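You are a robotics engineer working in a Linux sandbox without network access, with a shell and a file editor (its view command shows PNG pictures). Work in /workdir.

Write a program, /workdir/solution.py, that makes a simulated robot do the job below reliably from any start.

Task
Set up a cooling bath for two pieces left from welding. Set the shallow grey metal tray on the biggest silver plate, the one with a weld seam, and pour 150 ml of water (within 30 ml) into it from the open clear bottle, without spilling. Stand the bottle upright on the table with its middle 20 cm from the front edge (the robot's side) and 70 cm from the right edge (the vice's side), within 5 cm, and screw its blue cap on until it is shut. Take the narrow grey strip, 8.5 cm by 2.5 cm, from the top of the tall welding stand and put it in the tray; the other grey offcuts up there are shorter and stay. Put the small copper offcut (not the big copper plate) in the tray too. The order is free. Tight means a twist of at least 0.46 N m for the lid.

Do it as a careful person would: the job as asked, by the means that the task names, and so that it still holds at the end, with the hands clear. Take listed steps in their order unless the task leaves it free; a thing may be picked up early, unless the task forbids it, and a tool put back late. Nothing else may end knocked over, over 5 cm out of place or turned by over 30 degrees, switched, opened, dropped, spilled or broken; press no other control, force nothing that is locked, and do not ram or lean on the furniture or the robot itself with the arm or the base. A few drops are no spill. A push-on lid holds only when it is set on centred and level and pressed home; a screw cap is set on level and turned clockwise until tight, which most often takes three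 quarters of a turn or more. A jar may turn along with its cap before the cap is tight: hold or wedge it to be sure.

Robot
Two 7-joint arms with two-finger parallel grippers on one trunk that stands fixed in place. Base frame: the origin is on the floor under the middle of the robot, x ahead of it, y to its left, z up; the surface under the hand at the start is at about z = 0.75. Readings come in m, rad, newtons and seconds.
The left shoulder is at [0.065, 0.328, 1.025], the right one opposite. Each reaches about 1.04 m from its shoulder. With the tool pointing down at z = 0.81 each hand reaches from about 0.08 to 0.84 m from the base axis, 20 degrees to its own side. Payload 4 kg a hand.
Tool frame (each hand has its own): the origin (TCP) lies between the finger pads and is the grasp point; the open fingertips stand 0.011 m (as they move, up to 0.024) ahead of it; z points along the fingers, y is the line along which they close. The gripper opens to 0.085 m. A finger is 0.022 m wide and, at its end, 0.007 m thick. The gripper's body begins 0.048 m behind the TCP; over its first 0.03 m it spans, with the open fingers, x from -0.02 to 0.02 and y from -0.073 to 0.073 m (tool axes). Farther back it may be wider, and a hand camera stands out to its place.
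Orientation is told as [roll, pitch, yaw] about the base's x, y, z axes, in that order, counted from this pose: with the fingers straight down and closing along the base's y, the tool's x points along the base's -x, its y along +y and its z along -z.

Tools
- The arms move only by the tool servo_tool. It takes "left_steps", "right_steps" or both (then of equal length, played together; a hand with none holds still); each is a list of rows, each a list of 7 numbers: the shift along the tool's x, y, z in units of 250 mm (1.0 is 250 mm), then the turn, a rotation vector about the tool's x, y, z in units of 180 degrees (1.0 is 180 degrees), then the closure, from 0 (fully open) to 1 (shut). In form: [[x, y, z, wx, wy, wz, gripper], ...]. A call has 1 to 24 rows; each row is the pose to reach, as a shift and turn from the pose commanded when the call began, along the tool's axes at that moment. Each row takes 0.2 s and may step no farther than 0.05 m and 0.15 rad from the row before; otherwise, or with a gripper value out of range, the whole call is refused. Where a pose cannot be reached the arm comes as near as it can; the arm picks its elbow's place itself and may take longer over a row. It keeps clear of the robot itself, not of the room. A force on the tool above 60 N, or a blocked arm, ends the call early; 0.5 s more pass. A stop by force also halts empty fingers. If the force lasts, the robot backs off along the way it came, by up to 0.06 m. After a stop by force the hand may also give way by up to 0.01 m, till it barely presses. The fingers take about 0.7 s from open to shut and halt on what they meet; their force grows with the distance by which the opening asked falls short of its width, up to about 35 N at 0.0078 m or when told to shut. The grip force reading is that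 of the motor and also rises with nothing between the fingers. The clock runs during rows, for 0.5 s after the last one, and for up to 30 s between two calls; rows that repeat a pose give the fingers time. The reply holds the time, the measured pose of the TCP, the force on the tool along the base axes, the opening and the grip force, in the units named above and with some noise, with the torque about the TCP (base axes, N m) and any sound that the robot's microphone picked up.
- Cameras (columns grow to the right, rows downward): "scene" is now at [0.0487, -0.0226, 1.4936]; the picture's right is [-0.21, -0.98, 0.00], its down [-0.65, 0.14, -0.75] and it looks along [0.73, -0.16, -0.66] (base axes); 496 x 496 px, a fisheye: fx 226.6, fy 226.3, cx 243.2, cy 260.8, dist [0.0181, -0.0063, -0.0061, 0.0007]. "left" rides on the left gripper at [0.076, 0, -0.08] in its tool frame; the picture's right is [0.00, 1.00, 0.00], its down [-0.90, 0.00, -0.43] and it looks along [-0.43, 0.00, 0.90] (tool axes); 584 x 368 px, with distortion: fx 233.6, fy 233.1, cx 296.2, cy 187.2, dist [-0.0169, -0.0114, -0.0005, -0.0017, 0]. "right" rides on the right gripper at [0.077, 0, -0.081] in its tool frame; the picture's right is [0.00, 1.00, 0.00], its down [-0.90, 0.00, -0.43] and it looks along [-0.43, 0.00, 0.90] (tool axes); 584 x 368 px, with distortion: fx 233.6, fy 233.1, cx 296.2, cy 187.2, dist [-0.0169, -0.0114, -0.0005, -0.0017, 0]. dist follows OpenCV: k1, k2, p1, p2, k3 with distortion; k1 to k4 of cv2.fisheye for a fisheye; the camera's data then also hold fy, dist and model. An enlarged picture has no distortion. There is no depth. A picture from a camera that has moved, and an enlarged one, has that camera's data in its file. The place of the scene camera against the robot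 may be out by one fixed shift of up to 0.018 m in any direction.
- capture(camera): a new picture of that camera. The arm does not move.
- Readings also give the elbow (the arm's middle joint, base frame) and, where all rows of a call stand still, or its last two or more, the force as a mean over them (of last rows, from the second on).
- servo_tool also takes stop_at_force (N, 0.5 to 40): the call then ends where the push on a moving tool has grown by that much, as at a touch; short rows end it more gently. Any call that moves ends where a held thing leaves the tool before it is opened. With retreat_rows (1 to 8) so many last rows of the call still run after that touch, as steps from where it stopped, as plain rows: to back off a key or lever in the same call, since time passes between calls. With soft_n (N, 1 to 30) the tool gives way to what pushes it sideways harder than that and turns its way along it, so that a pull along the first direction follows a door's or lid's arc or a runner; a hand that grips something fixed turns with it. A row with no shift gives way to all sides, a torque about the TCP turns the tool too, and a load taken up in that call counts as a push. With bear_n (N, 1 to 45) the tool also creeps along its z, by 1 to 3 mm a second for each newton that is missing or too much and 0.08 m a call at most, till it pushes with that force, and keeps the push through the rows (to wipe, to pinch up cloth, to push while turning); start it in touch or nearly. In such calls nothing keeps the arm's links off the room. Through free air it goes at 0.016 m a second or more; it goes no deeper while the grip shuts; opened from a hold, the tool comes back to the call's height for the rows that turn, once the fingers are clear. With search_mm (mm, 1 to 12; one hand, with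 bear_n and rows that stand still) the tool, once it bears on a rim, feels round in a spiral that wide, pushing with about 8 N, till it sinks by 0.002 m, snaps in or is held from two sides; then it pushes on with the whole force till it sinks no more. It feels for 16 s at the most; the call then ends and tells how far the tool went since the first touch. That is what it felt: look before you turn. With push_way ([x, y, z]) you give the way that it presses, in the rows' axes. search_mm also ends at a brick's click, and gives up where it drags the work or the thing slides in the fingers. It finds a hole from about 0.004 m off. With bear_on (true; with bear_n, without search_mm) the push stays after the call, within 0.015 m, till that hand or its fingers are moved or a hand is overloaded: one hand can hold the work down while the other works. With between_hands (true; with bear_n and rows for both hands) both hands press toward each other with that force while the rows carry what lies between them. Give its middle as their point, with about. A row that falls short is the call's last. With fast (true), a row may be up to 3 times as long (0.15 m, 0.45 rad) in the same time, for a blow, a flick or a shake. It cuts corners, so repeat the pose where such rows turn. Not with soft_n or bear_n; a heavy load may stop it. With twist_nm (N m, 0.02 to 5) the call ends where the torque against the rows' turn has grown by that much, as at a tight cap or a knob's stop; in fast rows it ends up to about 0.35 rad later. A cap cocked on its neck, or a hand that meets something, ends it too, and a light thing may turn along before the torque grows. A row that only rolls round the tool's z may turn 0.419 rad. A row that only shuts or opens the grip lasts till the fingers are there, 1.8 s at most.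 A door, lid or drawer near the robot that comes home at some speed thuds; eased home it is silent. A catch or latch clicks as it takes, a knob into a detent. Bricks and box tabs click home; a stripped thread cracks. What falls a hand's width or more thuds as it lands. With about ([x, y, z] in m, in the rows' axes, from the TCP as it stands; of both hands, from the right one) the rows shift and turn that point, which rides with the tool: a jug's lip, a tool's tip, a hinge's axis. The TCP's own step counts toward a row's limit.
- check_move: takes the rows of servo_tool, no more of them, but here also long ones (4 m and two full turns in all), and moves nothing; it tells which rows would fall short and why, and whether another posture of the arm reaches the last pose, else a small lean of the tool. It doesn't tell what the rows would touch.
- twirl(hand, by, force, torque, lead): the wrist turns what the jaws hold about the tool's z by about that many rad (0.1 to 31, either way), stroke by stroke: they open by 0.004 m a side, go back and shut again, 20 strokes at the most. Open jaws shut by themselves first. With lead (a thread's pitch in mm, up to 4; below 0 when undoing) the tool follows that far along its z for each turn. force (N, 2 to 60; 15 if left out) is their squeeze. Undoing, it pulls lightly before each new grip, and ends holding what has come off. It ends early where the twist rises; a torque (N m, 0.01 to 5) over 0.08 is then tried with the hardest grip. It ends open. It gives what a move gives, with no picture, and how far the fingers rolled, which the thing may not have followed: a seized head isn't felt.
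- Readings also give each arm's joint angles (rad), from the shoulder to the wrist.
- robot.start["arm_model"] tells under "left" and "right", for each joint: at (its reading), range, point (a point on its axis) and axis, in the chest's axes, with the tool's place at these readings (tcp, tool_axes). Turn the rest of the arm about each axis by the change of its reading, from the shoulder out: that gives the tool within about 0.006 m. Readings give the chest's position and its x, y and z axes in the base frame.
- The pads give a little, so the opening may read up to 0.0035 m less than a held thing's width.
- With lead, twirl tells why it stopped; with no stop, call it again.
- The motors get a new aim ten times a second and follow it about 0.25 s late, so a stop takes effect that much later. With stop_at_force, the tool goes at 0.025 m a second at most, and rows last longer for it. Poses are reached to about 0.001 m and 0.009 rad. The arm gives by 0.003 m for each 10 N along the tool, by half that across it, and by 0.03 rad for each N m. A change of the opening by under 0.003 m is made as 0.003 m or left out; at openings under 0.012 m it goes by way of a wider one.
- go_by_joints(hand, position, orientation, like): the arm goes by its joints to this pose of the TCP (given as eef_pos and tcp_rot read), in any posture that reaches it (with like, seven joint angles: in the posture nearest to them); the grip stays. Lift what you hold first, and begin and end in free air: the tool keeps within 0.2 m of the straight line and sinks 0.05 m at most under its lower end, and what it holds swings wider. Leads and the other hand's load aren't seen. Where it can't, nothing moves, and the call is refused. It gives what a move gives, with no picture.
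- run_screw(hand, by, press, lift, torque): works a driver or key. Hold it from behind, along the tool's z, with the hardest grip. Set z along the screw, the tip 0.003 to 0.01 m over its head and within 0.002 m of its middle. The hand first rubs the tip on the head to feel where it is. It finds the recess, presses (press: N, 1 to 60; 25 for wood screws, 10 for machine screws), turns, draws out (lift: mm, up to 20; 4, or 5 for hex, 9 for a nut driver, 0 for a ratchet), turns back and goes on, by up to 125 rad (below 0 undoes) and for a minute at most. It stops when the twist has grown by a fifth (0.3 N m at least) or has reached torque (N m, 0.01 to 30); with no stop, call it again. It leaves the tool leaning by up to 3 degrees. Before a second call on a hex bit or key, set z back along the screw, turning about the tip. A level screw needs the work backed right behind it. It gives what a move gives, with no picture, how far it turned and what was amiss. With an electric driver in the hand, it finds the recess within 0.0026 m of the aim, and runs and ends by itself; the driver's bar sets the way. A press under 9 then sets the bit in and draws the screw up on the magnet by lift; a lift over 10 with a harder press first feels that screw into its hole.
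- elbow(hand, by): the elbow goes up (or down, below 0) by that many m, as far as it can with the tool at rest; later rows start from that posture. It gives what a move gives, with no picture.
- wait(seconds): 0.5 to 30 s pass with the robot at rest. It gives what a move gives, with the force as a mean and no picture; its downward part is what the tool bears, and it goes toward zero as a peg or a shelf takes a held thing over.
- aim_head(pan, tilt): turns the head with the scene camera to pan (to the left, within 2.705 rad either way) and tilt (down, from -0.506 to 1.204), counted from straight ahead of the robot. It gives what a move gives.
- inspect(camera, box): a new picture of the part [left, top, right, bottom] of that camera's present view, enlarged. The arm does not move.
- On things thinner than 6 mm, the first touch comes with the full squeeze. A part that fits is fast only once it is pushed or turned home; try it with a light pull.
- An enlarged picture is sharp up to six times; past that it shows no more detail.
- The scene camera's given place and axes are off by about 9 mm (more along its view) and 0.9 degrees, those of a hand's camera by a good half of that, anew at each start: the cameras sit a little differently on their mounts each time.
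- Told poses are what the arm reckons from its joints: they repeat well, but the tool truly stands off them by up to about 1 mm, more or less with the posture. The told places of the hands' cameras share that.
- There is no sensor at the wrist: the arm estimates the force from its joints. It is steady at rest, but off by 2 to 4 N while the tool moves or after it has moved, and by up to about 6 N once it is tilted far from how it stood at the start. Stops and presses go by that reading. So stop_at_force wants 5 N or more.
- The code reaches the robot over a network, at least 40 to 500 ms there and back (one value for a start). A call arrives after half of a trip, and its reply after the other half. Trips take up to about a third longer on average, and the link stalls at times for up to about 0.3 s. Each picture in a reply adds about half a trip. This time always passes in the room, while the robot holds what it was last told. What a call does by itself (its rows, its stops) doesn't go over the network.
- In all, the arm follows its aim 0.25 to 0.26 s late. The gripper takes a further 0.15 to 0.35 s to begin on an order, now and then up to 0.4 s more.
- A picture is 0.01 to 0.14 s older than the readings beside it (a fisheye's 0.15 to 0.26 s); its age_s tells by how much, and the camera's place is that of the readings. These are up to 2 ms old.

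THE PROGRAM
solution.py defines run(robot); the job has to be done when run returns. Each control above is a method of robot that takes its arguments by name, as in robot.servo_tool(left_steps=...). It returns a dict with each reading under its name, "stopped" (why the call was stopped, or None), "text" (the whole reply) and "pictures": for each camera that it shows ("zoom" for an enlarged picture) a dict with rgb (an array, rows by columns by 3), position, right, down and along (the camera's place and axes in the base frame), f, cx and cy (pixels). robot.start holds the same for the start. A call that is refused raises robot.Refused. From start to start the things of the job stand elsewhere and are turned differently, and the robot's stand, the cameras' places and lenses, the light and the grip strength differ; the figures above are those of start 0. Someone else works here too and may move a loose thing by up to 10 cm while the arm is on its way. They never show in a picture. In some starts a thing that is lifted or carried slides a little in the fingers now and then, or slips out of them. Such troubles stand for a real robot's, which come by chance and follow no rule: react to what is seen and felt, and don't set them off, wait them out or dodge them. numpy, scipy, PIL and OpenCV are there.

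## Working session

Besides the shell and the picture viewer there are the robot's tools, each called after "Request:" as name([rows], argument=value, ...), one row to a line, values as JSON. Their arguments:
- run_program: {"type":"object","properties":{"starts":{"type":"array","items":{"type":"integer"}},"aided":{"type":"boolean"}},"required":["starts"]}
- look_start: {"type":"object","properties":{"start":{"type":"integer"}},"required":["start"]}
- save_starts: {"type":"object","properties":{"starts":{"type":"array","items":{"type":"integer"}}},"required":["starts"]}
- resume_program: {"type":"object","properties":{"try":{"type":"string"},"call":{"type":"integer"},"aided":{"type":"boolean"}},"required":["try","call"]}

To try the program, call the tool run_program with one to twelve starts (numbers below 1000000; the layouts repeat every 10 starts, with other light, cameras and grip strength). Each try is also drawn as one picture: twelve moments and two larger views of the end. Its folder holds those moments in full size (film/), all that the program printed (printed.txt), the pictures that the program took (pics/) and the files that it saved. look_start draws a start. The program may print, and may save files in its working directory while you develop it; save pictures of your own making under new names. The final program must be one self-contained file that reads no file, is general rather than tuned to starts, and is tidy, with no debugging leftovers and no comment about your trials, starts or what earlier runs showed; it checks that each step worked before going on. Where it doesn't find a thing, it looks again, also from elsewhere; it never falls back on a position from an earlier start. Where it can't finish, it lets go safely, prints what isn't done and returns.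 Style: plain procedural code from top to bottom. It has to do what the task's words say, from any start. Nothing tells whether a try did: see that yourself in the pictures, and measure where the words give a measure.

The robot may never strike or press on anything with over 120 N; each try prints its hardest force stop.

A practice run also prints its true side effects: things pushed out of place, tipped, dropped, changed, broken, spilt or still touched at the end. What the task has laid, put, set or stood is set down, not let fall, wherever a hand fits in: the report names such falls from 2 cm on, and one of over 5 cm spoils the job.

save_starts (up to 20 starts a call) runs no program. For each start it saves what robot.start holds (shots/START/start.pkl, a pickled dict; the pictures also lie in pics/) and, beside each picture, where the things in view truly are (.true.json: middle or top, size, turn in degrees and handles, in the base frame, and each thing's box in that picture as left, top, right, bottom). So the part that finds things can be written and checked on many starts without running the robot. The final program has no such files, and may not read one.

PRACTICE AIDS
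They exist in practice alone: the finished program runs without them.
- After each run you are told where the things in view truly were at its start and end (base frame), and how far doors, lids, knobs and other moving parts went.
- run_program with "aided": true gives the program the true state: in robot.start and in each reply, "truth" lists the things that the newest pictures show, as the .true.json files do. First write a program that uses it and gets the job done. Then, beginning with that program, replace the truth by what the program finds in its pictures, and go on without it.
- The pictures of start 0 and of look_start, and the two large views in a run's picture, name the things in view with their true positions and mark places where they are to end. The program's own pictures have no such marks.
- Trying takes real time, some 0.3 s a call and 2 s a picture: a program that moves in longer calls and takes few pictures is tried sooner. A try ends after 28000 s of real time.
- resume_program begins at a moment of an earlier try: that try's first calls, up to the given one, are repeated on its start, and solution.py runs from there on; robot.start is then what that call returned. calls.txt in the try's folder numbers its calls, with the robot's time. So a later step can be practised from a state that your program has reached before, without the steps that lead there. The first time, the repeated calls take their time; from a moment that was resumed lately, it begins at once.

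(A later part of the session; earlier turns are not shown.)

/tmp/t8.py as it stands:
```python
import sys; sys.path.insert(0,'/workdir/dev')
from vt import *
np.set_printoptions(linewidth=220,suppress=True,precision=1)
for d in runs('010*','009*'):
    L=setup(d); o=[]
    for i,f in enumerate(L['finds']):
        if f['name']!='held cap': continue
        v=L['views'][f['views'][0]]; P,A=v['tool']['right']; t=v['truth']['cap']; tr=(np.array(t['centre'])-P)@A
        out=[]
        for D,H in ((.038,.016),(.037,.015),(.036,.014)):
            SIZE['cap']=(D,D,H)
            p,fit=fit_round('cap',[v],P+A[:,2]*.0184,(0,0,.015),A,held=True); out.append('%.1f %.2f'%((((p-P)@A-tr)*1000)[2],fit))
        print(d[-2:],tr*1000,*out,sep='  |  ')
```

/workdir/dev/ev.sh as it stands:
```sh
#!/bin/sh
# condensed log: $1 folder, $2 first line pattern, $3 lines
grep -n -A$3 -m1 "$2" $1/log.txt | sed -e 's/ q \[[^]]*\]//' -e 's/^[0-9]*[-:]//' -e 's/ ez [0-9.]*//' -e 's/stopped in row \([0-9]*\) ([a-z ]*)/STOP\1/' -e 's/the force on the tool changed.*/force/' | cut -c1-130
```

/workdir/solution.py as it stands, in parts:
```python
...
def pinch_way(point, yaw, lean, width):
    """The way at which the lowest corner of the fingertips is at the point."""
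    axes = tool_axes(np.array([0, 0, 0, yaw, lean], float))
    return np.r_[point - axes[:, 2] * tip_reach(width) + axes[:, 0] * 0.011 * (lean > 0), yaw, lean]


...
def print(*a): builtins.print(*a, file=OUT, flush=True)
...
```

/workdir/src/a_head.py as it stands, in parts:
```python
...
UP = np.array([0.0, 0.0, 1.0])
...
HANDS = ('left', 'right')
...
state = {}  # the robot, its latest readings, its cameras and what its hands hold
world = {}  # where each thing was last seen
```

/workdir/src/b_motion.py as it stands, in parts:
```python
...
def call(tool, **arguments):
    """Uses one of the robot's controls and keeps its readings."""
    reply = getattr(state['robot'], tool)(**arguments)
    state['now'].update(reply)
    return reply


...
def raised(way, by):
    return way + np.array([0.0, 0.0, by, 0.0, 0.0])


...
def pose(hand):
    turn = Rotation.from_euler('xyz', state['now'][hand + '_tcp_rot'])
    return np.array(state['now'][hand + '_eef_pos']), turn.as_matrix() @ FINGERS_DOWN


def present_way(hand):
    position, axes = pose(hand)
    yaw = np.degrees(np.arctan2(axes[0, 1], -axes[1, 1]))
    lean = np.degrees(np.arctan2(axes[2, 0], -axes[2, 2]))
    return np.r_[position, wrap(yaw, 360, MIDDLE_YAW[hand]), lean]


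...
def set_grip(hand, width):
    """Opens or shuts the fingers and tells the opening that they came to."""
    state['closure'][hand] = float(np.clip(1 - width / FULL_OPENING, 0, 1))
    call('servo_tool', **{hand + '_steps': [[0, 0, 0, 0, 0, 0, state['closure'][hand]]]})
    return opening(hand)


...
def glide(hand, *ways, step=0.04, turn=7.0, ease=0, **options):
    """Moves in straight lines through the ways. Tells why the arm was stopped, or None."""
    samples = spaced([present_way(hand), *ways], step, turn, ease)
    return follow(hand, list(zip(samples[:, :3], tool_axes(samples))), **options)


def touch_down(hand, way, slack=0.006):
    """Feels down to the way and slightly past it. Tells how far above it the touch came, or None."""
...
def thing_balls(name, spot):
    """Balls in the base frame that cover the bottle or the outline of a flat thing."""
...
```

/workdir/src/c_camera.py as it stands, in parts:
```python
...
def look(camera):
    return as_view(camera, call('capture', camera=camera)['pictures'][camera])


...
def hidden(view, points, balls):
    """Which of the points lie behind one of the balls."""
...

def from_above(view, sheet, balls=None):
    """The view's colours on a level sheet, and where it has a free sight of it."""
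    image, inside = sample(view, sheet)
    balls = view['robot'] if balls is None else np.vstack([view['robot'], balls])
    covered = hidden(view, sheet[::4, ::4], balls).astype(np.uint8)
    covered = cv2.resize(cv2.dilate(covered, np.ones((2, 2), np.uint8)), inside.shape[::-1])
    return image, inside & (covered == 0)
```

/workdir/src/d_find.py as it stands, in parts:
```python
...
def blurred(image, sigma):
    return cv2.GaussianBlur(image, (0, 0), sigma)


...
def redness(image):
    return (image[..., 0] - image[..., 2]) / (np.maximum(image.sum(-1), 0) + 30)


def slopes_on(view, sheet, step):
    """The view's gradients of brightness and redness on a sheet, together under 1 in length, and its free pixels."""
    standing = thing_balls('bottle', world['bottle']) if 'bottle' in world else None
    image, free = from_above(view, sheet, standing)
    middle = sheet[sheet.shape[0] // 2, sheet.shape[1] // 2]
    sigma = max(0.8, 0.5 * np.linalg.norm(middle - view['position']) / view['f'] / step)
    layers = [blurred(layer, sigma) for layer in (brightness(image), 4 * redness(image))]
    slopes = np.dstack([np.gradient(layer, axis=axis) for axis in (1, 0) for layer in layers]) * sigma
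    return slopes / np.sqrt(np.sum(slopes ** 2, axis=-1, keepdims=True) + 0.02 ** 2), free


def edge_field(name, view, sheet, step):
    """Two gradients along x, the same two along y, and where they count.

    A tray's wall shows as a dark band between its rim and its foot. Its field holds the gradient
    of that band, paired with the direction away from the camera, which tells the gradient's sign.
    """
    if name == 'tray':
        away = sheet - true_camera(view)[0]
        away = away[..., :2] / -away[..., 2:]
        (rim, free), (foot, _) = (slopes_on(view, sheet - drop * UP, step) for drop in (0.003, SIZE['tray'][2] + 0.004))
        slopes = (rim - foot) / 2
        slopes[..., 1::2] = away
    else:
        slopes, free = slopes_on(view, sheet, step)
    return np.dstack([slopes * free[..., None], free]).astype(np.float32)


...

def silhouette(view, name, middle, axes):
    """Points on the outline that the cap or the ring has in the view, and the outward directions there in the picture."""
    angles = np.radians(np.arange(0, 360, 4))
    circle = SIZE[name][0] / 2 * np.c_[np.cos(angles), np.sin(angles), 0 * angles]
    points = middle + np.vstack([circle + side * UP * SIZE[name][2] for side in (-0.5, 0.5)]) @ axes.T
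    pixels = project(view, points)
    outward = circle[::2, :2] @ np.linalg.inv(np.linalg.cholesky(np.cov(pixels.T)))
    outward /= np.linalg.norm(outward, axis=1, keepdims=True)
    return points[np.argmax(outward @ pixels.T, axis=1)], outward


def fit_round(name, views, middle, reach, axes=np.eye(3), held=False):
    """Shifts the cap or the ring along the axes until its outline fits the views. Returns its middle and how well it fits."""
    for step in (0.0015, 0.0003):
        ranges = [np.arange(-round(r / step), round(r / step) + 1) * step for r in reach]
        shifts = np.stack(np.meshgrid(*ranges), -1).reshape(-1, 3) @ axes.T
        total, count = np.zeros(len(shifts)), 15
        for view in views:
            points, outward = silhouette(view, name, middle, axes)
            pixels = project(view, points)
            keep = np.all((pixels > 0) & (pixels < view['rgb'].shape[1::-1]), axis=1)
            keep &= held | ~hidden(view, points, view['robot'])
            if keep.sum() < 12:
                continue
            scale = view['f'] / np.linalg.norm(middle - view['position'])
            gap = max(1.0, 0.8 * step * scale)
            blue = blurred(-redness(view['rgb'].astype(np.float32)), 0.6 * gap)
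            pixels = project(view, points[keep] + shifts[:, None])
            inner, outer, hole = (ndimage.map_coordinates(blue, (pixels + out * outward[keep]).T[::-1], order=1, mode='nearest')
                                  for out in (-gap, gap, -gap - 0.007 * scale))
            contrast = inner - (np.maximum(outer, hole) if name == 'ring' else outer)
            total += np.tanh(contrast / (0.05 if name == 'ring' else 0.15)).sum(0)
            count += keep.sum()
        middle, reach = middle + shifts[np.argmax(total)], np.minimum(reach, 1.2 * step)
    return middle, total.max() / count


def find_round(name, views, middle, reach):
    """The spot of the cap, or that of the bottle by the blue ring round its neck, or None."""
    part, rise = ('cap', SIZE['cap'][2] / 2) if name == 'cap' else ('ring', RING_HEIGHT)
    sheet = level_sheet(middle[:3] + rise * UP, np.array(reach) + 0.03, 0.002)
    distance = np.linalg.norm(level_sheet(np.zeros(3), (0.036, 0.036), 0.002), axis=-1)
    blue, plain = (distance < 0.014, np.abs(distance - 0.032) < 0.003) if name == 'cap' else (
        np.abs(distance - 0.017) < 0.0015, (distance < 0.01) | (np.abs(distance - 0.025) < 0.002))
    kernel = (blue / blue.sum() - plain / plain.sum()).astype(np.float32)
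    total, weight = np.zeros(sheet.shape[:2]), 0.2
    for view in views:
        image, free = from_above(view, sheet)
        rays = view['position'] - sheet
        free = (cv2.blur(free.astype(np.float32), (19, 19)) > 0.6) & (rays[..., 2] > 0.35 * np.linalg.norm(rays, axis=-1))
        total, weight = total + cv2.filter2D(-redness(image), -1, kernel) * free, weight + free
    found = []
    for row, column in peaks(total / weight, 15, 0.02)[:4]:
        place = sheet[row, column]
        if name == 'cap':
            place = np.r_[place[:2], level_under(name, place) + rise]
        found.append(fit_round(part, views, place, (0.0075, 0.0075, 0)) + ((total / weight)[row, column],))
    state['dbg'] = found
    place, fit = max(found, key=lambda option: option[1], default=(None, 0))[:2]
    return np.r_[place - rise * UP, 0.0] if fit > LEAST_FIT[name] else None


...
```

```bash
cd /workdir; cat > dev/test_repick.py <<'E'
def run(robot):
    state.update({'robot': robot, 'now': dict(robot.start), 'closure': {'left': 0.55, 'right': 0.0}, 'plain view': {},
                  'load': {hand: np.zeros((0, 4)) for hand in HANDS},
                  'mount fix': {camera: np.zeros(6) for camera in (*HANDS, 'scene')}})
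    p = np.array([0.401, 0.253, 0.753])
    way = pinch_way(p, 36.0, 0, 0.026)
    glide('left', raised(present_way('left'), 0.05), raised(way, 0.12), raised(way, 0.04))
    look('left')
    glide('left', raised(way, 0.005), step=0.005, stop_at_force=10)
    print(touch_down('left', way, 0.012))
    glide('left', raised(present_way('left'), 0.0006))
    print(set_grip('left', 0))
    glide('left', raised(way, 0.012), step=0.004)
    drop = pinch_way(np.array([0.385, 0.271, 0.753]), 70.0, 0, 0.026)
    glide('left', raised(drop, 0.012), step=0.004)
    print(touch_down('left', drop, 0.012))
    set_grip('left', 0.036)
    glide('left', raised(drop, 0.15))
    look('left')
E
cat src/a_head.py src/b_motion.py src/c_camera.py dev/test_repick.py > solution.py; sed -n 120,124p runs/010_start12/calls.txt
```

```text
120 146.7 s servo_tool
121 146.8 s inspect
122 151.4 s servo_tool
123 152.8 s servo_tool
124 156.8 s servo_tool
```

Request:
resume_program(try="010_start12", call=123, aided=true)

```text
start 12: the program crashed; ended at 153 s after 0 calls; force stops 0; side effects: run off strip was dropped, not set down; run-off strip was let fall 11 cm into its place; picture: runs/011_start12/film.png
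truly, at the start (base frame, m): sample tray middle [0.373, 0.271, 0.765], turned 2.0 degrees; welded sample plate middle [0.564, -0.179, 0.753], turned -3.0 degrees; water bottle middle [0.344, 0.033, 0.859], turned 4.0 degrees; welding table middle [0.947, -0.076, 0.375], turned -90.0 degrees; run-off strip middle [0.622, 0.347, 1.161], turned -90.0 degrees; copper offcut middle [0.319, -0.071, 0.752], turned -34.0 degrees; stainless shim middle [0.617, 0.425, 1.161], turned -76.0 degrees; steel offcut middle [0.715, 0.357, 1.162], turned -86.0 degrees; air valve middle [0.44, 0.491, 0.814], turned to 0.0 degrees (shut 0.0, open 90.0); lid middle [0.42, -0.27, 0.758], turned -90.0 degrees; steel offcut middle [0.775, 0.364, 1.161], turned -88.0 degrees; jig lever middle [0.33, 0.601, 0.819], turned to 0.0 degrees (shut 0.0, open 90.0); scouring pad middle [0.56, -0.34, 0.761]; marker pen middle [0.54, -0.52, 0.759], turned -75.0 degrees
truly, at the end (base frame, m): sample tray middle [0.373, 0.271, 0.765], turned 2.0 degrees; welded sample plate middle [0.564, -0.179, 0.753], turned -3.0 degrees; water bottle middle [0.344, 0.033, 0.859], turned 4.0 degrees; welding table middle [0.947, -0.076, 0.375], turned -90.0 degrees; run-off strip middle [0.401, 0.253, 0.755], turned 36.0 degrees; copper offcut middle [0.319, -0.071, 0.752], turned -34.0 degrees; air valve middle [0.44, 0.491, 0.814], turned to 0.0 degrees (shut 0.0, open 90.0); 3 mm test coupon middle [0.6, 0.185, 0.751], turned -89.0 degrees; 3 mm test coupon middle [0.6, 0.115, 0.751], turned -93.0 degrees; jig lever middle [0.33, 0.601, 0.819], turned to 0.0 degrees (shut 0.0, open 90.0); 3 mm test coupon middle [0.6, 0.045, 0.751], turned -88.0 degrees; 1.5 mm test coupon middle [0.715, 0.185, 0.751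], turned -92.0 degrees; marker pen middle [0.54, -0.52, 0.759], turned -75.0 degrees; 1.5 mm test coupon middle [0.715, 0.115, 0.751], turned -87.0 degrees; stainless shim middle [0.617, 0.425, 1.161], turned -76.0 degrees; lid middle [0.42, -0.27, 0.758], turned -90.0 degrees
truly, parts that move: air valve turns from 0 (shut) to 90 (open) degrees: 0 at the start, 0 to 0 on the way, 0 at the end; jig lever turns from 0 (shut) to 90 (open) degrees: 0 at the start, 0 to 0 on the way, 0 at the end; vice screw handle turns from 0 (shut) to 2448 (open) degrees: 0 at the start, 0 to 0 on the way, 0 at the end; vice jaw slides from 0 (shut) to 34 (open) mm: 0 at the start, 0 to 0 on the way, 0 at the end
Traceback (most recent call last):
  File "solution.py", line 461, in run
    way = pinch_way(p, 36.0, 0, 0.026)
          ^^^^^^^^^
NameError: name 'pinch_way' is not defined
```

```bash
cd /workdir; cat src/a_head.py src/b_motion.py src/c_camera.py src/e_steps.py dev/test_repick.py > solution.py
```

```text
(no output)
```

Request:
resume_program(try="010_start12", call=123, aided=true)

```text
start 12: the program ran to its end; ended at 174 s after 13 calls; force stops 0; side effects: none; picture: runs/012_start12/film.png
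truly, at the start (base frame, m): sample tray middle [0.373, 0.271, 0.765], turned 2.0 degrees; welded sample plate middle [0.564, -0.179, 0.753], turned -3.0 degrees; water bottle middle [0.344, 0.033, 0.859], turned 4.0 degrees; welding table middle [0.947, -0.076, 0.375], turned -90.0 degrees; run-off strip middle [0.622, 0.347, 1.161], turned -90.0 degrees; copper offcut middle [0.319, -0.071, 0.752], turned -34.0 degrees; stainless shim middle [0.617, 0.425, 1.161], turned -76.0 degrees; steel offcut middle [0.715, 0.357, 1.162], turned -86.0 degrees; air valve middle [0.44, 0.491, 0.814], turned to 0.0 degrees (shut 0.0, open 90.0); lid middle [0.42, -0.27, 0.758], turned -90.0 degrees; steel offcut middle [0.775, 0.364, 1.161], turned -88.0 degrees; jig lever middle [0.33, 0.601, 0.819], turned to 0.0 degrees (shut 0.0, open 90.0); scouring pad middle [0.56, -0.34, 0.761]; marker pen middle [0.54, -0.52, 0.759], turned -75.0 degrees
truly, at the end (base frame, m): sample tray middle [0.373, 0.271, 0.765], turned 2.0 degrees; welded sample plate middle [0.564, -0.179, 0.753], turned -3.0 degrees; water bottle middle [0.344, 0.033, 0.859], turned 4.0 degrees; welding table middle [0.947, -0.076, 0.375], turned -90.0 degrees; run-off strip middle [0.351, 0.289, 0.755], turned 36.0 degrees; copper offcut middle [0.319, -0.071, 0.752], turned -34.0 degrees; air valve middle [0.44, 0.491, 0.814], turned to 0.0 degrees (shut 0.0, open 90.0); 3 mm test coupon middle [0.6, 0.185, 0.751], turned -89.0 degrees; 3 mm test coupon middle [0.6, 0.115, 0.751], turned -93.0 degrees; jig lever middle [0.33, 0.601, 0.819], turned to 0.0 degrees (shut 0.0, open 90.0); 3 mm test coupon middle [0.6, 0.045, 0.751], turned -88.0 degrees; stainless shim middle [0.617, 0.425, 1.161],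 turned -76.0 degrees; marker pen middle [0.54, -0.52, 0.759], turned -75.0 degrees; 1.5 mm test coupon middle [0.715, 0.185, 0.751], turned -92.0 degrees; 1.5 mm test coupon middle [0.715, 0.115, 0.751], turned -87.0 degrees; lid middle [0.42, -0.27, 0.758], turned -90.0 degrees
truly, parts that move: air valve turns from 0 (shut) to 90 (open) degrees: 0 at the start, 0 to 0 on the way, 0 at the end; jig lever turns from 0 (shut) to 90 (open) degrees: 0 at the start, 0 to 0 on the way, 0 at the end
0.0008641957619101026
0.0
0.0022641957619100594
```

```bash
cd /workdir; cat > dev/test_repick.py <<'E'
def run(robot):
    state.update({'robot': robot, 'now': dict(robot.start), 'closure': {'left': 0.55, 'right': 0.0}, 'plain view': {},
                  'load': {hand: np.zeros((0, 4)) for hand in HANDS},
                  'mount fix': {camera: np.zeros(6) for camera in (*HANDS, 'scene')}})
    def where():
        t = [t for t in call('capture', camera='left')['truth'] if t['name'] == 'run-off strip']
        print(state['now']['clock'], pose('left')[0], t[0]['centre'] if t else None)
        return np.r_[t[0]['centre'][:2], 0.753] if t else p
    p = np.array([0.401, 0.253, 0.753])
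    glide('left', raised(present_way('left'), 0.05), raised(pinch_way(p, 36.0, 0, 0.026), 0.12))
    for h in (0.12, 0.09, 0.06, 0.04, 0.04, 0.02):
        p = where()
        way = pinch_way(p, 36.0, 0, 0.026)
        glide('left', raised(way, h))
    glide('left', raised(way, 0.005), step=0.005, stop_at_force=10)
    print(touch_down('left', way, 0.012))
    glide('left', raised(present_way('left'), 0.0006))
    print(set_grip('left', 0))
    glide('left', raised(way, 0.008), step=0.004)
    where()
    print(touch_down('left', way, 0.012))
    set_grip('left', 0.036)
    glide('left', raised(way, 0.15))
    where()
E
cat src/a_head.py src/b_motion.py src/c_camera.py src/e_steps.py dev/test_repick.py > solution.py
```

```text
(no output)
```

Request:
resume_program(try="010_start12", call=123, aided=true)

```text
start 12: the program ran to its end; ended at 174 s after 24 calls; force stops 0; side effects: run off strip was dropped, not set down; run-off strip was let fall 11 cm into its place; picture: runs/013_start12/film.png
truly, at the start (base frame, m): sample tray middle [0.373, 0.271, 0.765], turned 2.0 degrees; welded sample plate middle [0.564, -0.179, 0.753], turned -3.0 degrees; water bottle middle [0.344, 0.033, 0.859], turned 4.0 degrees; welding table middle [0.947, -0.076, 0.375], turned -90.0 degrees; run-off strip middle [0.622, 0.347, 1.161], turned -90.0 degrees; copper offcut middle [0.319, -0.071, 0.752], turned -34.0 degrees; stainless shim middle [0.617, 0.425, 1.161], turned -76.0 degrees; steel offcut middle [0.715, 0.357, 1.162], turned -86.0 degrees; air valve middle [0.44, 0.491, 0.814], turned to 0.0 degrees (shut 0.0, open 90.0); lid middle [0.42, -0.27, 0.758], turned -90.0 degrees; steel offcut middle [0.775, 0.364, 1.161],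 turned -88.0 degrees; jig lever middle [0.33, 0.601, 0.819], turned to 0.0 degrees (shut 0.0, open 90.0); scouring pad middle [0.56, -0.34, 0.761]; marker pen middle [0.54, -0.52, 0.759], turned -75.0 degrees
truly, at the end (base frame, m): sample tray middle [0.373, 0.271, 0.765], turned 2.0 degrees; welded sample plate middle [0.564, -0.179, 0.753], turned -3.0 degrees; water bottle middle [0.344, 0.033, 0.859], turned 4.0 degrees; welding table middle [0.947, -0.076, 0.375], turned -90.0 degrees; run-off strip middle [0.399, 0.255, 0.755], turned 36.0 degrees; copper offcut middle [0.319, -0.071, 0.752], turned -34.0 degrees; air valve middle [0.44, 0.491, 0.814], turned to 0.0 degrees (shut 0.0, open 90.0); 3 mm test coupon middle [0.6, 0.185, 0.751], turned -89.0 degrees; 3 mm test coupon middle [0.6, 0.115, 0.751], turned -93.0 degrees; 3 mm test coupon middle [0.6, 0.045, 0.751], turned -88.0 degrees; stainless shim middle [0.617, 0.425, 1.161], turned -76.0 degrees; 1.5 mm test coupon middle [0.715, 0.185, 0.751], turned -92.0 degrees; jig lever middle [0.33, 0.601, 0.819], turned to 0.0 degrees (shut 0.0, open 90.0); marker pen middle [0.54, -0.52, 0.759], turned -75.0 degrees; 1.5 mm test coupon middle [0.715, 0.115, 0.751], turned -87.0 degrees; steel offcut middle [0.715, 0.357, 1.162], turned -86.0 degrees
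truly, parts that move: air valve turns from 0 (shut) to 90 (open) degrees: 0 at the start, 0 to 0 on the way, 0 at the end; jig lever turns from 0 (shut) to 90 (open) degrees: 0 at the start, 0 to 0 on the way, 0 at the end
157.2 [0.4013 0.2528 0.8973] [0.401, 0.253, 0.755]
158.1 [0.4011 0.2533 0.8971] [0.401, 0.253, 0.755]
159.0 [0.4008 0.2527 0.8674] [0.401, 0.253, 0.755]
159.9 [0.4009 0.2534 0.8376] [0.401, 0.253, 0.755]
160.8 [0.4011 0.2532 0.8171] [0.401, 0.253, 0.755]
161.7 [0.4011 0.253  0.8173] [0.401, 0.253, 0.755]
0.0010641957619100806
0.0
168.6 [0.4011 0.2525 0.7848] [0.401, 0.252, 0.755]
0.0021641957619100705
174.3 [0.3999 0.2541 0.9277] [0.399, 0.255, 0.755]
```

```bash
cd /workdir; sed -i 's/36\.0/-54.0/g' dev/test_repick.py; cat src/a_head.py src/b_motion.py src/c_camera.py src/e_steps.py dev/test_repick.py > solution.py
```

```text
(no output)
```

Request:
resume_program(try="010_start12", call=123, aided=true)

```text
start 12: the program ran to its end; ended at 171 s after 23 calls; force stops 0; side effects: run off strip was dropped, not set down; run-off strip was let fall 11 cm into its place; picture: runs/014_start12/film.png
truly, at the start (base frame, m): sample tray middle [0.373, 0.271, 0.765], turned 2.0 degrees; welded sample plate middle [0.564, -0.179, 0.753], turned -3.0 degrees; water bottle middle [0.344, 0.033, 0.859], turned 4.0 degrees; welding table middle [0.947, -0.076, 0.375], turned -90.0 degrees; run-off strip middle [0.622, 0.347, 1.161], turned -90.0 degrees; copper offcut middle [0.319, -0.071, 0.752], turned -34.0 degrees; stainless shim middle [0.617, 0.425, 1.161], turned -76.0 degrees; steel offcut middle [0.715, 0.357, 1.162], turned -86.0 degrees; air valve middle [0.44, 0.491, 0.814], turned to 0.0 degrees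 (shut 0.0, open 90.0); lid middle [0.42, -0.27, 0.758], turned -90.0 degrees; steel offcut middle [0.775, 0.364, 1.161], turned -88.0 degrees; jig lever middle [0.33, 0.601, 0.819], turned to 0.0 degrees (shut 0.0, open 90.0); scouring pad middle [0.56, -0.34, 0.761]; marker pen middle [0.54, -0.52, 0.759], turned -75.0 degrees
truly, at the end (base frame, m): sample tray middle [0.374, 0.271, 0.765], turned 2.0 degrees; welded sample plate middle [0.564, -0.179, 0.753], turned -3.0 degrees; water bottle middle [0.344, 0.033, 0.859], turned 4.0 degrees; welding table middle [0.947, -0.076, 0.375], turned -90.0 degrees; run-off strip middle [0.401, 0.253, 0.755], turned 36.0 degrees; copper offcut middle [0.319, -0.071, 0.752], turned -34.0 degrees; air valve middle [0.44, 0.491, 0.814], turned to 0.0 degrees (shut 0.0, open 90.0); 3 mm test coupon middle [0.6, 0.185, 0.751], turned -89.0 degrees; 3 mm test coupon middle [0.6, 0.115, 0.751], turned -93.0 degrees; 3 mm test coupon middle [0.6, 0.045, 0.751], turned -88.0 degrees; stainless shim middle [0.617, 0.425, 1.161], turned -76.0 degrees; 1.5 mm test coupon middle [0.715, 0.185, 0.751], turned -92.0 degrees; jig lever middle [0.33, 0.601, 0.819], turned to 0.0 degrees (shut 0.0, open 90.0); marker pen middle [0.54, -0.52, 0.759], turned -75.0 degrees; 1.5 mm test coupon middle [0.715, 0.115, 0.751], turned -87.0 degrees; steel offcut middle [0.715, 0.357, 1.162], turned -86.0 degrees
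truly, parts that move: air valve turns from 0 (shut) to 90 (open) degrees: 0 at the start, 0 to 0 on the way, 0 at the end; jig lever turns from 0 (shut) to 90 (open) degrees: 0 at the start, 0 to 0 on the way, 0 at the end
154.8 [0.4011 0.2528 0.8976] [0.401, 0.253, 0.755]
155.7 [0.4008 0.2527 0.8966] [0.401, 0.253, 0.755]
156.6 [0.4014 0.254  0.8677] [0.401, 0.253, 0.755]
157.5 [0.4011 0.2529 0.8376] [0.401, 0.253, 0.755]
158.6 [0.3998 0.2529 0.8171] [0.401, 0.253, 0.755]
159.4 [0.4019 0.2529 0.8176] [0.401, 0.253, 0.755]
-0.0011358042380898992
0.026
166.5 [0.4006 0.2528 0.7845] [0.4, 0.253, 0.762]
0.0003641957619101577
170.9 [0.4001 0.2537 0.9276] [0.401, 0.253, 0.755]
```

```bash
cd /workdir; python - <<'E'
s=open('dev/test_repick.py').read()
s=s.replace("glide('left', raised(way, 0.008), step=0.004)\n","glide('left', raised(way, 0.04), step=0.01)\n    way = pinch_way(np.array([0.395, 0.265, 0.753]), -80.0, 0, 0.026)\n    glide('left', raised(way, 0.04), raised(way, 0.01), step=0.01)\n").replace("(0.12, 0.09, 0.06, 0.04, 0.04, 0.02)","(0.04,)")
open('dev/test_repick.py','w').write(s)
E
cat src/a_head.py src/b_motion.py src/c_camera.py src/e_steps.py dev/test_repick.py > solution.py
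```

```text
(no output)
```

Request:
resume_program(try="010_start12", call=123, aided=true)

```text
start 12: the program ran to its end; ended at 170 s after 14 calls; force stops 0; side effects: run off strip was dropped, not set down; run-off strip was let fall 11 cm into its place; picture: runs/015_start12/film.png
truly, at the start (base frame, m): sample tray middle [0.373, 0.271, 0.765], turned 2.0 degrees; welded sample plate middle [0.564, -0.179, 0.753], turned -3.0 degrees; water bottle middle [0.344, 0.033, 0.859], turned 4.0 degrees; welding table middle [0.947, -0.076, 0.375], turned -90.0 degrees; run-off strip middle [0.622, 0.347, 1.161], turned -90.0 degrees; copper offcut middle [0.319, -0.071, 0.752], turned -34.0 degrees; stainless shim middle [0.617, 0.425, 1.161], turned -76.0 degrees; steel offcut middle [0.715, 0.357, 1.162], turned -86.0 degrees; air valve middle [0.44, 0.491, 0.814], turned to 0.0 degrees (shut 0.0, open 90.0); lid middle [0.42, -0.27, 0.758], turned -90.0 degrees; steel offcut middle [0.775, 0.364, 1.161], turned -88.0 degrees; jig lever middle [0.33, 0.601, 0.819], turned to 0.0 degrees (shut 0.0, open 90.0); scouring pad middle [0.56, -0.34, 0.761]; marker pen middle [0.54, -0.52, 0.759], turned -75.0 degrees
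truly, at the end (base frame, m): sample tray middle [0.374, 0.271, 0.765], turned 2.0 degrees; welded sample plate middle [0.564, -0.179, 0.753], turned -3.0 degrees; water bottle middle [0.344, 0.033, 0.859], turned 4.0 degrees; welding table middle [0.947, -0.076, 0.375], turned -90.0 degrees; run-off strip middle [0.396, 0.265, 0.755], turned 10.0 degrees; copper offcut middle [0.319, -0.071, 0.752], turned -34.0 degrees; air valve middle [0.44, 0.491, 0.814], turned to 0.0 degrees (shut 0.0, open 90.0); 3 mm test coupon middle [0.6, 0.185, 0.751], turned -89.0 degrees; 3 mm test coupon middle [0.6, 0.115, 0.751], turned -93.0 degrees; 3 mm test coupon middle [0.6, 0.045, 0.751], turned -88.0 degrees; jig lever middle [0.33, 0.601, 0.819], turned to 0.0 degrees (shut 0.0, open 90.0); stainless shim middle [0.617, 0.425, 1.161], turned -76.0 degrees; 1.5 mm test coupon middle [0.715, 0.185, 0.751], turned -92.0 degrees; marker pen middle [0.54, -0.52, 0.759], turned -75.0 degrees; 1.5 mm test coupon middle [0.715, 0.115, 0.751], turned -87.0 degrees; steel offcut middle [0.715, 0.357, 1.162], turned -86.0 degrees
truly, parts that move: air valve turns from 0 (shut) to 90 (open) degrees: 0 at the start, 0 to 0 on the way, 0 at the end; jig lever turns from 0 (shut) to 90 (open) degrees: 0 at the start, 0 to 0 on the way, 0 at the end
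154.8 [0.4011 0.2528 0.8976] [0.401, 0.253, 0.755]
-0.0010358042380899102
0.0256
165.4 [0.3951 0.2652 0.787 ] [0.395, 0.266, 0.764]
0.0005641957619101357
170.0 [0.3936 0.2656 0.927 ] [0.396, 0.265, 0.755]
```

```bash
cd /workdir; cat > /tmp/mv.py <<'E'
import re,glob,numpy as np,ast
for d in sorted(glob.glob('runs/010*')):
    last={}; w={'l':.085,'r':.085}; pos={}; pend=[]; step=''
    for line in open(d+'/log.txt'):
        if line.startswith('>>'): step=line.strip()
        m=re.match(r'   truth (\S+) (\w+) (\[.*\]) (\S+) (\S+)',line)
        if m: pend.append((m[2],np.array(ast.literal_eval(m[3])),m[1],m[4])); continue
        m=re.match(r'(\d+) (\S+) (\w+) (\w) \d+ (\[.*?\]) .* w (\S+)',line)
        if m:
            pos[m[4]]=np.array(ast.literal_eval(m[5])); w[m[4]]=float(m[6])
            for n,p,t,y in pend:
                onb=p[2]<{'bottle':.862,'tray':.773,'strip':.764}.get(n,.765) or abs(p[2]-1.161)<.002
                if onb and (n not in last or (last[n][1] and np.hypot(*(p-last[n][0])[:2])>.02)): print(d[-2:],m[1],t,step,n,last.get(n,[None])[0],p,'hand',m[4],pos[m[4]],w[m[4]])
                last[n]=(p,onb)
            pend=[]
E
python /tmp/mv.py | cut -c1-190; tail -n 4 runs/010_start10/log.txt | cut -c1-200; grep -c "" runs/010_start18/log.txt; tail -n 2 runs/010_start18/log.txt
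```

```text
14 67 118.8 >> lay_in_tray ['right', 'copper'] copper None [ 0.356 -0.322  0.752] hand r [ 0.3577 -0.322   0.8214] 0.0
16 72 113.6 >> fetch_piece ['copper'] copper None [ 0.281 -0.134  0.752] hand l [ 0.2633 -0.1089  0.8093] 0.0364
16 73 115.5 >> fetch_piece ['copper'] copper [ 0.281 -0.134  0.752] [ 0.303 -0.165  0.752] hand l [ 0.2625 -0.1076  0.7797] 0.0364
17 122 232.2 >> take_bottle [] bottle None [ 0.44  -0.023  0.859] hand l [ 0.4422 -0.0213  0.845 ] 0.0792
18 63 129.0 >> fetch_piece ['copper'] copper None [ 0.259 -0.224  0.752] hand r [ 0.2284 -0.1677  0.7813] 0.038
  File "solution.py", line 951, in free_place
    raise RuntimeError('there is no room for the bottle')
RuntimeError: there is no room for the bottle

141
RuntimeError: the left hand did not get where it was sent
```

```bash
cd /workdir; sh dev/ev.sh runs/010_start16 ">> fetch_piece \['copper" 24; echo; sh dev/ev.sh runs/010_start17 ">> take_bottle" 24;echo;  sh dev/ev.sh runs/010_start18 ">> fetch_piece \['copper" 16; grep -B14 Traceback runs/010_start18/log.txt | cut -c1-190
```

```text
>> fetch_piece ['copper']
67 105.2 servo l 1 [0.3883, 0.2492, 0.8543] [17.3 20.1] w 0.0364 Fz 1.8  
68 110.8 servo l 24 [0.2623, -0.0879, 0.8898] [-87.9   0.1] w 0.0364 Fz -0.7  
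69 111.7 servo l 1 [0.2619, -0.0871, 0.8503] [-87.9   0.1] w 0.0364 Fz 1.1  
   truth 113.6 copper [0.281, -0.134, 0.752] -178.0 0
72 113.6 servo l 2 [0.2633, -0.1089, 0.8093] [-87.9   0.1] w 0.0364 Fz 0.1  
   truth 115.5 copper [0.303, -0.165, 0.752] 179.0 0
73 115.5 servo l 6 [0.2625, -0.1076, 0.7797] [-88.4   0.1] w 0.0364 Fz 2.2  
74 117.5 servo l 6 [0.2628, -0.1079, 0.773] [-88.   -0.3] w 0.0364 Fz 3.0 STOP6: force
75 118.4 servo l 1 [0.2628, -0.108, 0.773] [-88.   -0.3] w 0.0364 Fz 2.6  
76 120.0 servo l 1 [0.2629, -0.108, 0.774] [-87.9  -0.2] w 0.0 Fz 3.8  
77 121.5 servo l 1 [0.2626, -0.1075, 0.7738] [-88.   -0.3] w 0.038 Fz 1.1  
78 123.2 servo l 5 [0.2633, -0.088, 0.8491] [-87.9   0. ] w 0.038 Fz 0.6  
81 124.9 servo l 1 [0.263, -0.0877, 0.8487] [-88.   0.] w 0.038 Fz 0.1  
82 125.8 servo l 1 [0.2614, -0.0747, 0.8494] [-88.  -0.] w 0.038 Fz 0.3  
87 128.0 servo l 1 [0.2614, -0.0746, 0.8495] [-88.  -0.] w 0.038 Fz 0.2  
88 131.1 servo l 12 [0.3035, -0.131, 0.8495] [-90.8   0.2] w 0.038 Fz 1.9  
91 132.9 servo l 2 [0.3029, -0.1515, 0.81] [-91.3  -0.2] w 0.038 Fz 2.1  
92 135.0 servo l 7 [0.303, -0.1507, 0.7787] [-90.7   0.3] w 0.038 Fz 1.5  
93 137.1 servo l 6 [0.3045, -0.1508, 0.7727] [-91.2  -0.1] w 0.038 Fz 1.9 STOP6: force
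94 138.0 servo l 1 [0.3034, -0.1508, 0.7726] [-91.2  -0.1] w 0.038 Fz 1.2  
95 139.5 servo l 1 [0.304, -0.151, 0.7737] [-91.2   0. ] w 0.026 Fz 2.5  
>> lay_in_tray ['left', 'copper']
   truth 141.8 copper [0.303, -0.164, 0.801] 179.0 0
96 141.8 servo l 8 [0.3039, -0.1504, 0.823] [-91.2   0. ] w 0.026 Fz -0.2  

>> take_bottle []
109 207.1 servo r 15 [0.3798, -0.5001, 1.1004] [-0.2  0. ] w 0.02 Fz 0.1  
110 209.2 servo l 1 [0.3599, 0.3994, 1.1405] [0.2 0. ] w 0.0851 Fz 0.6  
111 212.4 servo l 11 [0.42, -0.0203, 1.0992] [-44.3  -0.2] w 0.0851 Fz -0.8  
112 216.7 servo l 12 [0.5003, -0.0986, 1.0813] [-43.7  81. ] w 0.0851 Fz -2.1  
113 219.2 servo l 7 [0.42, -0.1209, 1.0786] [-90.1  81.1] w 0.0851 Fz -2.9  
115 222.2 servo l 8 [0.4569, 0.0628, 0.9156] [-99.9  81.2] w 0.0851 Fz -2.3  
118 225.2 servo l 4 [0.4526, 0.039, 0.845] [-99.9  81. ] w 0.0851 Fz -2.1  
120 227.2 servo l 3 [0.4497, 0.0184, 0.8449] [-100.    80.9] w 0.0851 Fz -2.1  
121 230.3 servo l 11 [0.4418, -0.0217, 0.845] [-99.9  80.9] w 0.0851 Fz -2.4  
   truth 232.2 bottle [0.44, -0.023, 0.859] -9.0 0
122 232.2 servo l 1 [0.4422, -0.0213, 0.845] [-100.   81.] w 0.0792 Fz -2.7  
>> pour []
   truth 234.5 bottle [0.44, -0.023, 0.887] -9.0 0
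123 234.5 servo l 7 [0.442, -0.021, 0.873] [-99.9  80.9] w 0.0792 Fz -7.1  
   truth 239.4 bottle [0.459, -0.17, 0.887] 11.0 0
125 239.4 servo l 17 [0.4617, -0.1673, 0.873] [-80.3  81.1] w 0.0792 Fz -6.4  
   truth 241.1 bottle [0.461, -0.171, 0.89] 11.0 1
127 241.1 servo l 1 [0.4634, -0.1686, 0.8757] [-79.8  80.6] w 0.0792 Fz -7.0  
128 244.0 wait r 0 [0.3799, -0.5001, 1.1004] [-0.1 -0.2] w 0.02 Fz 0.8  
   truth 248.2 bottle [0.466, -0.17, 0.898] 11.0 20
131 248.2 servo l 11 [0.4629, -0.1685, 0.8842] [-80.1  81.2] w 0.0792 Fz -7.1  
132 251.1 wait r 0 [0.3799, -0.5001, 1.1004] [-0.1 -0.2] w 0.02 Fz 0.8  
   truth 256.3 bottle [0.456, -0.173, 0.897] 11.0 21
134 256.3 servo l 19 [0.4632, -0.1694, 0.8834] [-80.  81.] w 0.0792 Fz -6.4  

>> fetch_piece ['copper']
57 116.1 servo l 12 [0.3601, 0.3999, 1.1399] [0.1 0.1] w 0.0364 Fz 0.3  
58 118.0 servo r 1 [0.3813, -0.4995, 1.0986] [ 0.2 -0.1] w 0.038 Fz -0.1  
59 123.7 servo r 24 [0.2398, -0.1834, 0.8516] [127.9  30.1] w 0.038 Fz 1.3  
62 126.5 servo r 2 [0.2299, -0.1688, 0.8119] [128.1  29.9] w 0.038 Fz 1.4  
   truth 129.0 copper [0.259, -0.224, 0.752] -145.0 0
63 129.0 servo r 7 [0.2284, -0.1677, 0.7813] [128.1  29.9] w 0.038 Fz 1.0  
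64 131.2 servo r 6 [0.2285, -0.1677, 0.7753] [127.7  30.2] w 0.038 Fz 1.6 STOP6: force
65 133.0 servo r 1 [0.2286, -0.1688, 0.7753] [127.6  30.2] w 0.038 Fz 1.1  
66 134.8 servo r 1 [0.2294, -0.1686, 0.7762] [127.6  30.1] w 0.0 Fz 4.5  
67 136.6 servo r 1 [0.2282, -0.1688, 0.7753] [127.6  30.1] w 0.038 Fz 1.4  
68 138.5 servo r 5 [0.2414, -0.1839, 0.8525] [128.   29.9] w 0.038 Fz 0.7  
71 140.8 servo r 1 [0.2412, -0.1838, 0.8521] [128.  30.] w 0.038 Fz 0.5  
72 141.9 servo r 1 [0.2491, -0.1955, 0.8515] [128.   30.1] w 0.038 Fz 0.5  
77 150.4 servo r 24 [0.3816, -0.4986, 1.1005] [0.1 0.2] w 0.038 Fz -0.7  
78 151.6 servo l 1 [0.36, 0.3995, 1.1397] [0.1 0.2] w 0.0364 Fz 1.4  
79 156.7 servo l 21 [0.2392, -0.1964, 0.8495] [-55.   0.] w 0.0364 Fz 0.9  
   truth 241.2 strip [0.531, -0.223, 0.761] -89.0 0
   truth 241.2 copper [0.531, -0.166, 0.762] 91.0 0
126 241.2 servo r 12 [0.466, -0.1942, 0.7905] [-89.    0.1] w 0.0028 Fz -2.2 q [0.1, 0.7, -0.3, 1.9, 0.3, 0.6, -2.2] ez 1.356 stopped in row 9 (right hand): the force on the tool changed by 
127 242.8 servo r 1 [0.466, -0.1943, 0.7909] [-89.   -0.4] w 0.02 Fz 0.2 q [0.1, 0.7, -0.3, 1.9, 0.3, 0.6, -2.2] ez 1.3551  
128 244.7 servo r 5 [0.4658, -0.1739, 0.8656] [-89.   -0.4] w 0.02 Fz -2.1 q [0.1, 0.5, -0.4, 1.8, 0.2, 0.8, -2.1] ez 1.3861  
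>> take_bottle []
131 250.4 servo r 18 [0.3811, -0.5003, 1.1011] [0.4 0. ] w 0.02 Fz -0.7 q [-0.8, 0.1, -0.4, 1.5, 0.1, 1.5, 0.4] ez 1.442  
132 252.3 servo l 1 [0.3602, 0.3988, 1.1406] [-0.3  0.3] w 0.0852 Fz 1.4 q [-2.0, -0.0, -1.7, 1.6, -0.0, 1.6, 0.3] ez 1.445  
133 255.4 servo l 11 [0.42, -0.0201, 1.0994] [-43.8  -0.2] w 0.0852 Fz 0.8 q [-2.0, -0.6, -2.2, 1.1, -0.5, 1.7, 0.4] ez 1.371  
134 260.4 servo l 12 [0.5008, -0.0992, 1.081] [-44.3  81. ] w 0.0852 Fz 1.8 q [-1.7, -0.6, -2.1, 2.2, -2.8, 1.0, 2.5] ez 1.3659  
135 262.8 servo l 7 [0.4197, -0.1209, 1.0795] [-89.6  81.1] w 0.0852 Fz 2.7 q [-2.2, -0.7, -2.2, 2.0, -1.9, 1.8, 2.4] ez 1.3431  
137 266.9 servo l 9 [0.2891, 0.0155, 0.9767] [-105.4   80.9] w 0.0852 Fz 4.3 q [-3.1, -0.7, -3.0, 2.3, -1.3, 1.5, 3.1] ez 1.337  
138 268.0 servo l 2 [0.2892, 0.0149, 0.9729] [-105.6   80.5] w 0.0852 Fz 3.7 q [-3.1, -0.7, -3.0, 2.3, -1.3, 1.5, 3.1] ez 1.3361  
139 269.2 servo l 2 [0.2902, 0.0149, 0.971] [-105.6   80.5] w 0.0852 Fz 3.9 q [-3.1, -0.7, -3.0, 2.3, -1.3, 1.5, 3.1] ez 1.3338  
Traceback (most recent call last):
```

```bash
cd /workdir; export OMP_NUM_THREADS=1; python - <<'E'
s=open('src/d_find.py').read()
s=s.replace('''def silhouette(view, name''','''def blueness(image, view):
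    return (image[..., 2] - image[..., 0]) / np.float32(3 * np.median(view['rgb'][::8, ::8]) + 30)


def silhouette(view, name''')
s=s.replace("blue = blurred(-redness(view['rgb'].astype(np.float32)), 0.6 * gap)","blue = blurred(blueness(view['rgb'].astype(np.float32), view), 0.6 * gap)")
s=s.replace("cv2.filter2D(-redness(image), -1, kernel)","cv2.filter2D(blueness(image, view), -1, kernel)")
s=s.replace('''            scale = view['f'] / np.linalg.norm(middle - view['position'])
''','''            ray = middle - view['position']
            scale = view['f'] / np.linalg.norm(ray)
            hollow = name == 'ring' and abs(ray @ axes[:, 2]) > 0.5 * np.linalg.norm(ray)
''')
s=s.replace('''            contrast = inner - (np.maximum(outer, hole) if name == 'ring' else outer)
            total += np.tanh(contrast / (0.05 if name == 'ring' else 0.15)).sum(0)
''','''            total += np.tanh((inner - (np.maximum(outer, hole) if hollow else outer)) / (0.05 if hollow else 0.1)).sum(0)
''')
s=s.replace('''    standing = thing_balls('bottle', world['bottle']) if 'bottle' in world else None
    image, free = from_above(view, sheet, standing)
''','''    image, free = from_above(view, sheet, covers)
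''').replace("def slopes_on(view, sheet, step):","def slopes_on(view, sheet, step, covers):")
s=s.replace('''    if name == 'tray':
        away = sheet''','''    covers = [thing_balls(other, world[other]) for other in ('bottle', 'tray')[:1 + (name == 'plate')] if other in world]
    if name == 'tray':
        away = sheet''').replace("slopes_on(view, sheet - drop * UP, step)","slopes_on(view, sheet - drop * UP, step, covers)").replace("slopes, free = slopes_on(view, sheet, step)","slopes, free = slopes_on(view, sheet, step, covers)")
open('src/d_find.py','w').write(s)
s=open('src/c_camera.py').read()
s=s.replace("def from_above(view, sheet, balls=None):","def from_above(view, sheet, covers=()):").replace('''    balls = view['robot'] if balls is None else np.vstack([view['robot'], balls])
    covered = hidden(view, sheet[::4, ::4], balls)''','''    covered = hidden(view, sheet[::4, ::4], np.vstack([view['robot'], *covers]))''').replace("and where it has a free sight of it.","and where neither the robot nor the balls of the covers hide it.")
open('src/c_camera.py','w').write(s)
E
time python dev/vfind.py bottle,cap,plate,copper,strip '009*' '010*'; python /tmp/t8.py
```

```text
bottle:all   n 13 good min 0.70 med 0.76 | bad max 0.15 med -0.02 | err med 1.3 max 2.5 bias [-0.1 -0.5] yaw max 0.0 | 0.7s
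       tint good [0.12 0.14 0.15] bad [0.02 0.03 0.05]
bottle:s     n113 good min 0.00 med 0.72 | bad max 0.08 med 0.05 | err med 1.3 max 2.0 bias [ 0.  -0.9] yaw max 0.0 | 0.0s
       start15 15 0.00 0.00 [nan nan nan nan] [0 0]
       start15 21 0.00 0.03 [nan nan nan nan] [0.   0.02]
       start15 23 0.00 0.06 [nan nan nan nan] [0.   0.04]
       start16 18 0.00 0.00 [nan nan nan nan] [0 0]
       start16 21 0.00 0.00 [nan nan nan nan] [0 0]
       tint good [0.   0.16 0.2 ] bad [0.   0.03 0.09]
bottle:shh   n 11 good min 0.00 med 0.56 | bad max 0.12 med 0.06 | err med 1.5 max 31.0 bias [-0.3 -0.6] yaw max 0.0 | 0.1s
       start15 24 0.00 0.12 [12.7 28.3  0.  -0. ] [0.   0.04]
       tint good [0.   0.15 0.17] bad [0.03 0.04 0.08]
cap:all      n 13 good min 0.73 med 0.80 | bad max 0.22 med 0.18 | err med 1.3 max 2.2 bias [-0.1 -0.3] yaw max 0.0 | 0.7s
cap:hh       n 10 good min 0.55 med 0.58 | bad max 0.08 med 0.06 | err med 1.6 max 3.7 bias [-1.4 -0.4] yaw max 0.0 | 0.0s
       start19 43 0.61 0.03 [-3.5 -1.3  0.  -0. ] []
cap:s        n  8 good min 0.56 med 0.64 | bad max 0.07 med 0.07 | err med 1.6 max 2.2 bias [-0.2 -1.2] yaw max 0.0 | 0.0s
copper:all   n 16 good min 0.86 med 0.91 | bad max 0.77 med 0.66 | err med 1.6 max 2.4 bias [ 0.  -0.5] yaw max 1.0 | 18.7s
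       tint good [0.1  0.13 0.14] bad [0.02 0.12 0.27]
copper:hh    n 19 good min 0.67 med 0.91 | bad max 0.64 med 0.53 | err med 1.5 max 2.2 bias [-0.5 -0.2] yaw max 1.0 | 0.6s
       tint good [0.12 0.13 0.15] bad [-0.02  0.    0.15]
copper:hh+   n 10 good min 0.92 med 0.93 | bad max 0.72 med 0.70 | err med 1.4 max 3.0 bias [-0.2 -1. ] yaw max 0.0 | 0.7s
       _start0 17 0.93 0.70 [ 0.4  3.  -1.   0. ] [0.13 0.03]
       tint good [0.13 0.14 0.15] bad [-0.01  0.04  0.04]
plate:all    n 13 good min 0.84 med 0.86 | bad max 0.62 med 0.58 | err med 1.4 max 2.6 bias [-0.6  0.5] yaw max 1.0 | 9.7s
       tint good [-0.01 -0.01 -0.  ] bad [-0.02 -0.02 -0.01]
plate:s      n 12 good min 0.00 med 0.83 | bad max 0.56 med 0.48 | err med 2.0 max 3.2 bias [-1.1 -0.9] yaw max 0.5 | 0.3s
       start14 23 0.00 0.00 [nan nan nan nan] [0. 0.]
       tint good [-0.03 -0.02  0.  ] bad [-0.04 -0.02  0.  ]
strip:hh+    n 12 good min 0.00 med 0.90 | bad max 0.69 med 0.61 | err med 1.5 max 402.9 bias [ 0.  -0.6] yaw max 57.0 | 0.7s
       start12 31 0.00 0.58 [388.9 105.  406.   57. ] [0.01]
       tint good [0.03 0.04 0.04] bad [-0.03  0.03  0.05]
strip:hh^    n 34 good min 0.74 med 0.77 | bad max 0.66 med 0.58 | err med 1.6 max 2.9 bias [ 0.  -1.5] yaw max 1.0 | 0.7s
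       tint good [0.02 0.02 0.03] bad [-0.02  0.01  0.14]
11  |  [ 0.4 -0.4 18.3]  |  -0.2 0.28  |  0.4 0.24  |  1.9 0.15
12  |  [ 1.4 -0.9  7. ]  |  2.4 0.14  |  3.9 0.22  |  5.4 0.24
13  |  [-0.6 -0.  24.7]  |  -1.2 0.22  |  -2.4 0.36  |  -3.3 0.29
14  |  [-1.3 -0.1 15.8]  |  -0.4 0.26  |  -1.3 0.40  |  -2.5 0.26
15  |  [-0.9  0.2 18.3]  |  -4.4 0.12  |  -2.6 0.12  |  -2.6 0.11
16  |  [-0.1 -0.3 18.7]  |  -2.1 0.11  |  -2.4 0.11  |  -1.8 0.13
17  |  [ 0.7 -0.5 17.8]  |  -1.5 0.08  |  -0.3 0.07  |  -0.6 0.09
19  |  [-0.2 -1.3 17.6]  |  -2.5 0.20  |  -3.7 0.23  |  -3.7 0.23
t0  |  [ 0.2  0.1 18.5]  |  -1.9 0.21  |  -3.4 0.29  |  -4.0 0.35
t3  |  [ 0.3 -0.1 18.9]  |  -2.6 0.09  |  -1.1 0.08  |  -2.3 0.07
real	4m25.451s
user	8m16.631s
sys	0m7.668s
```

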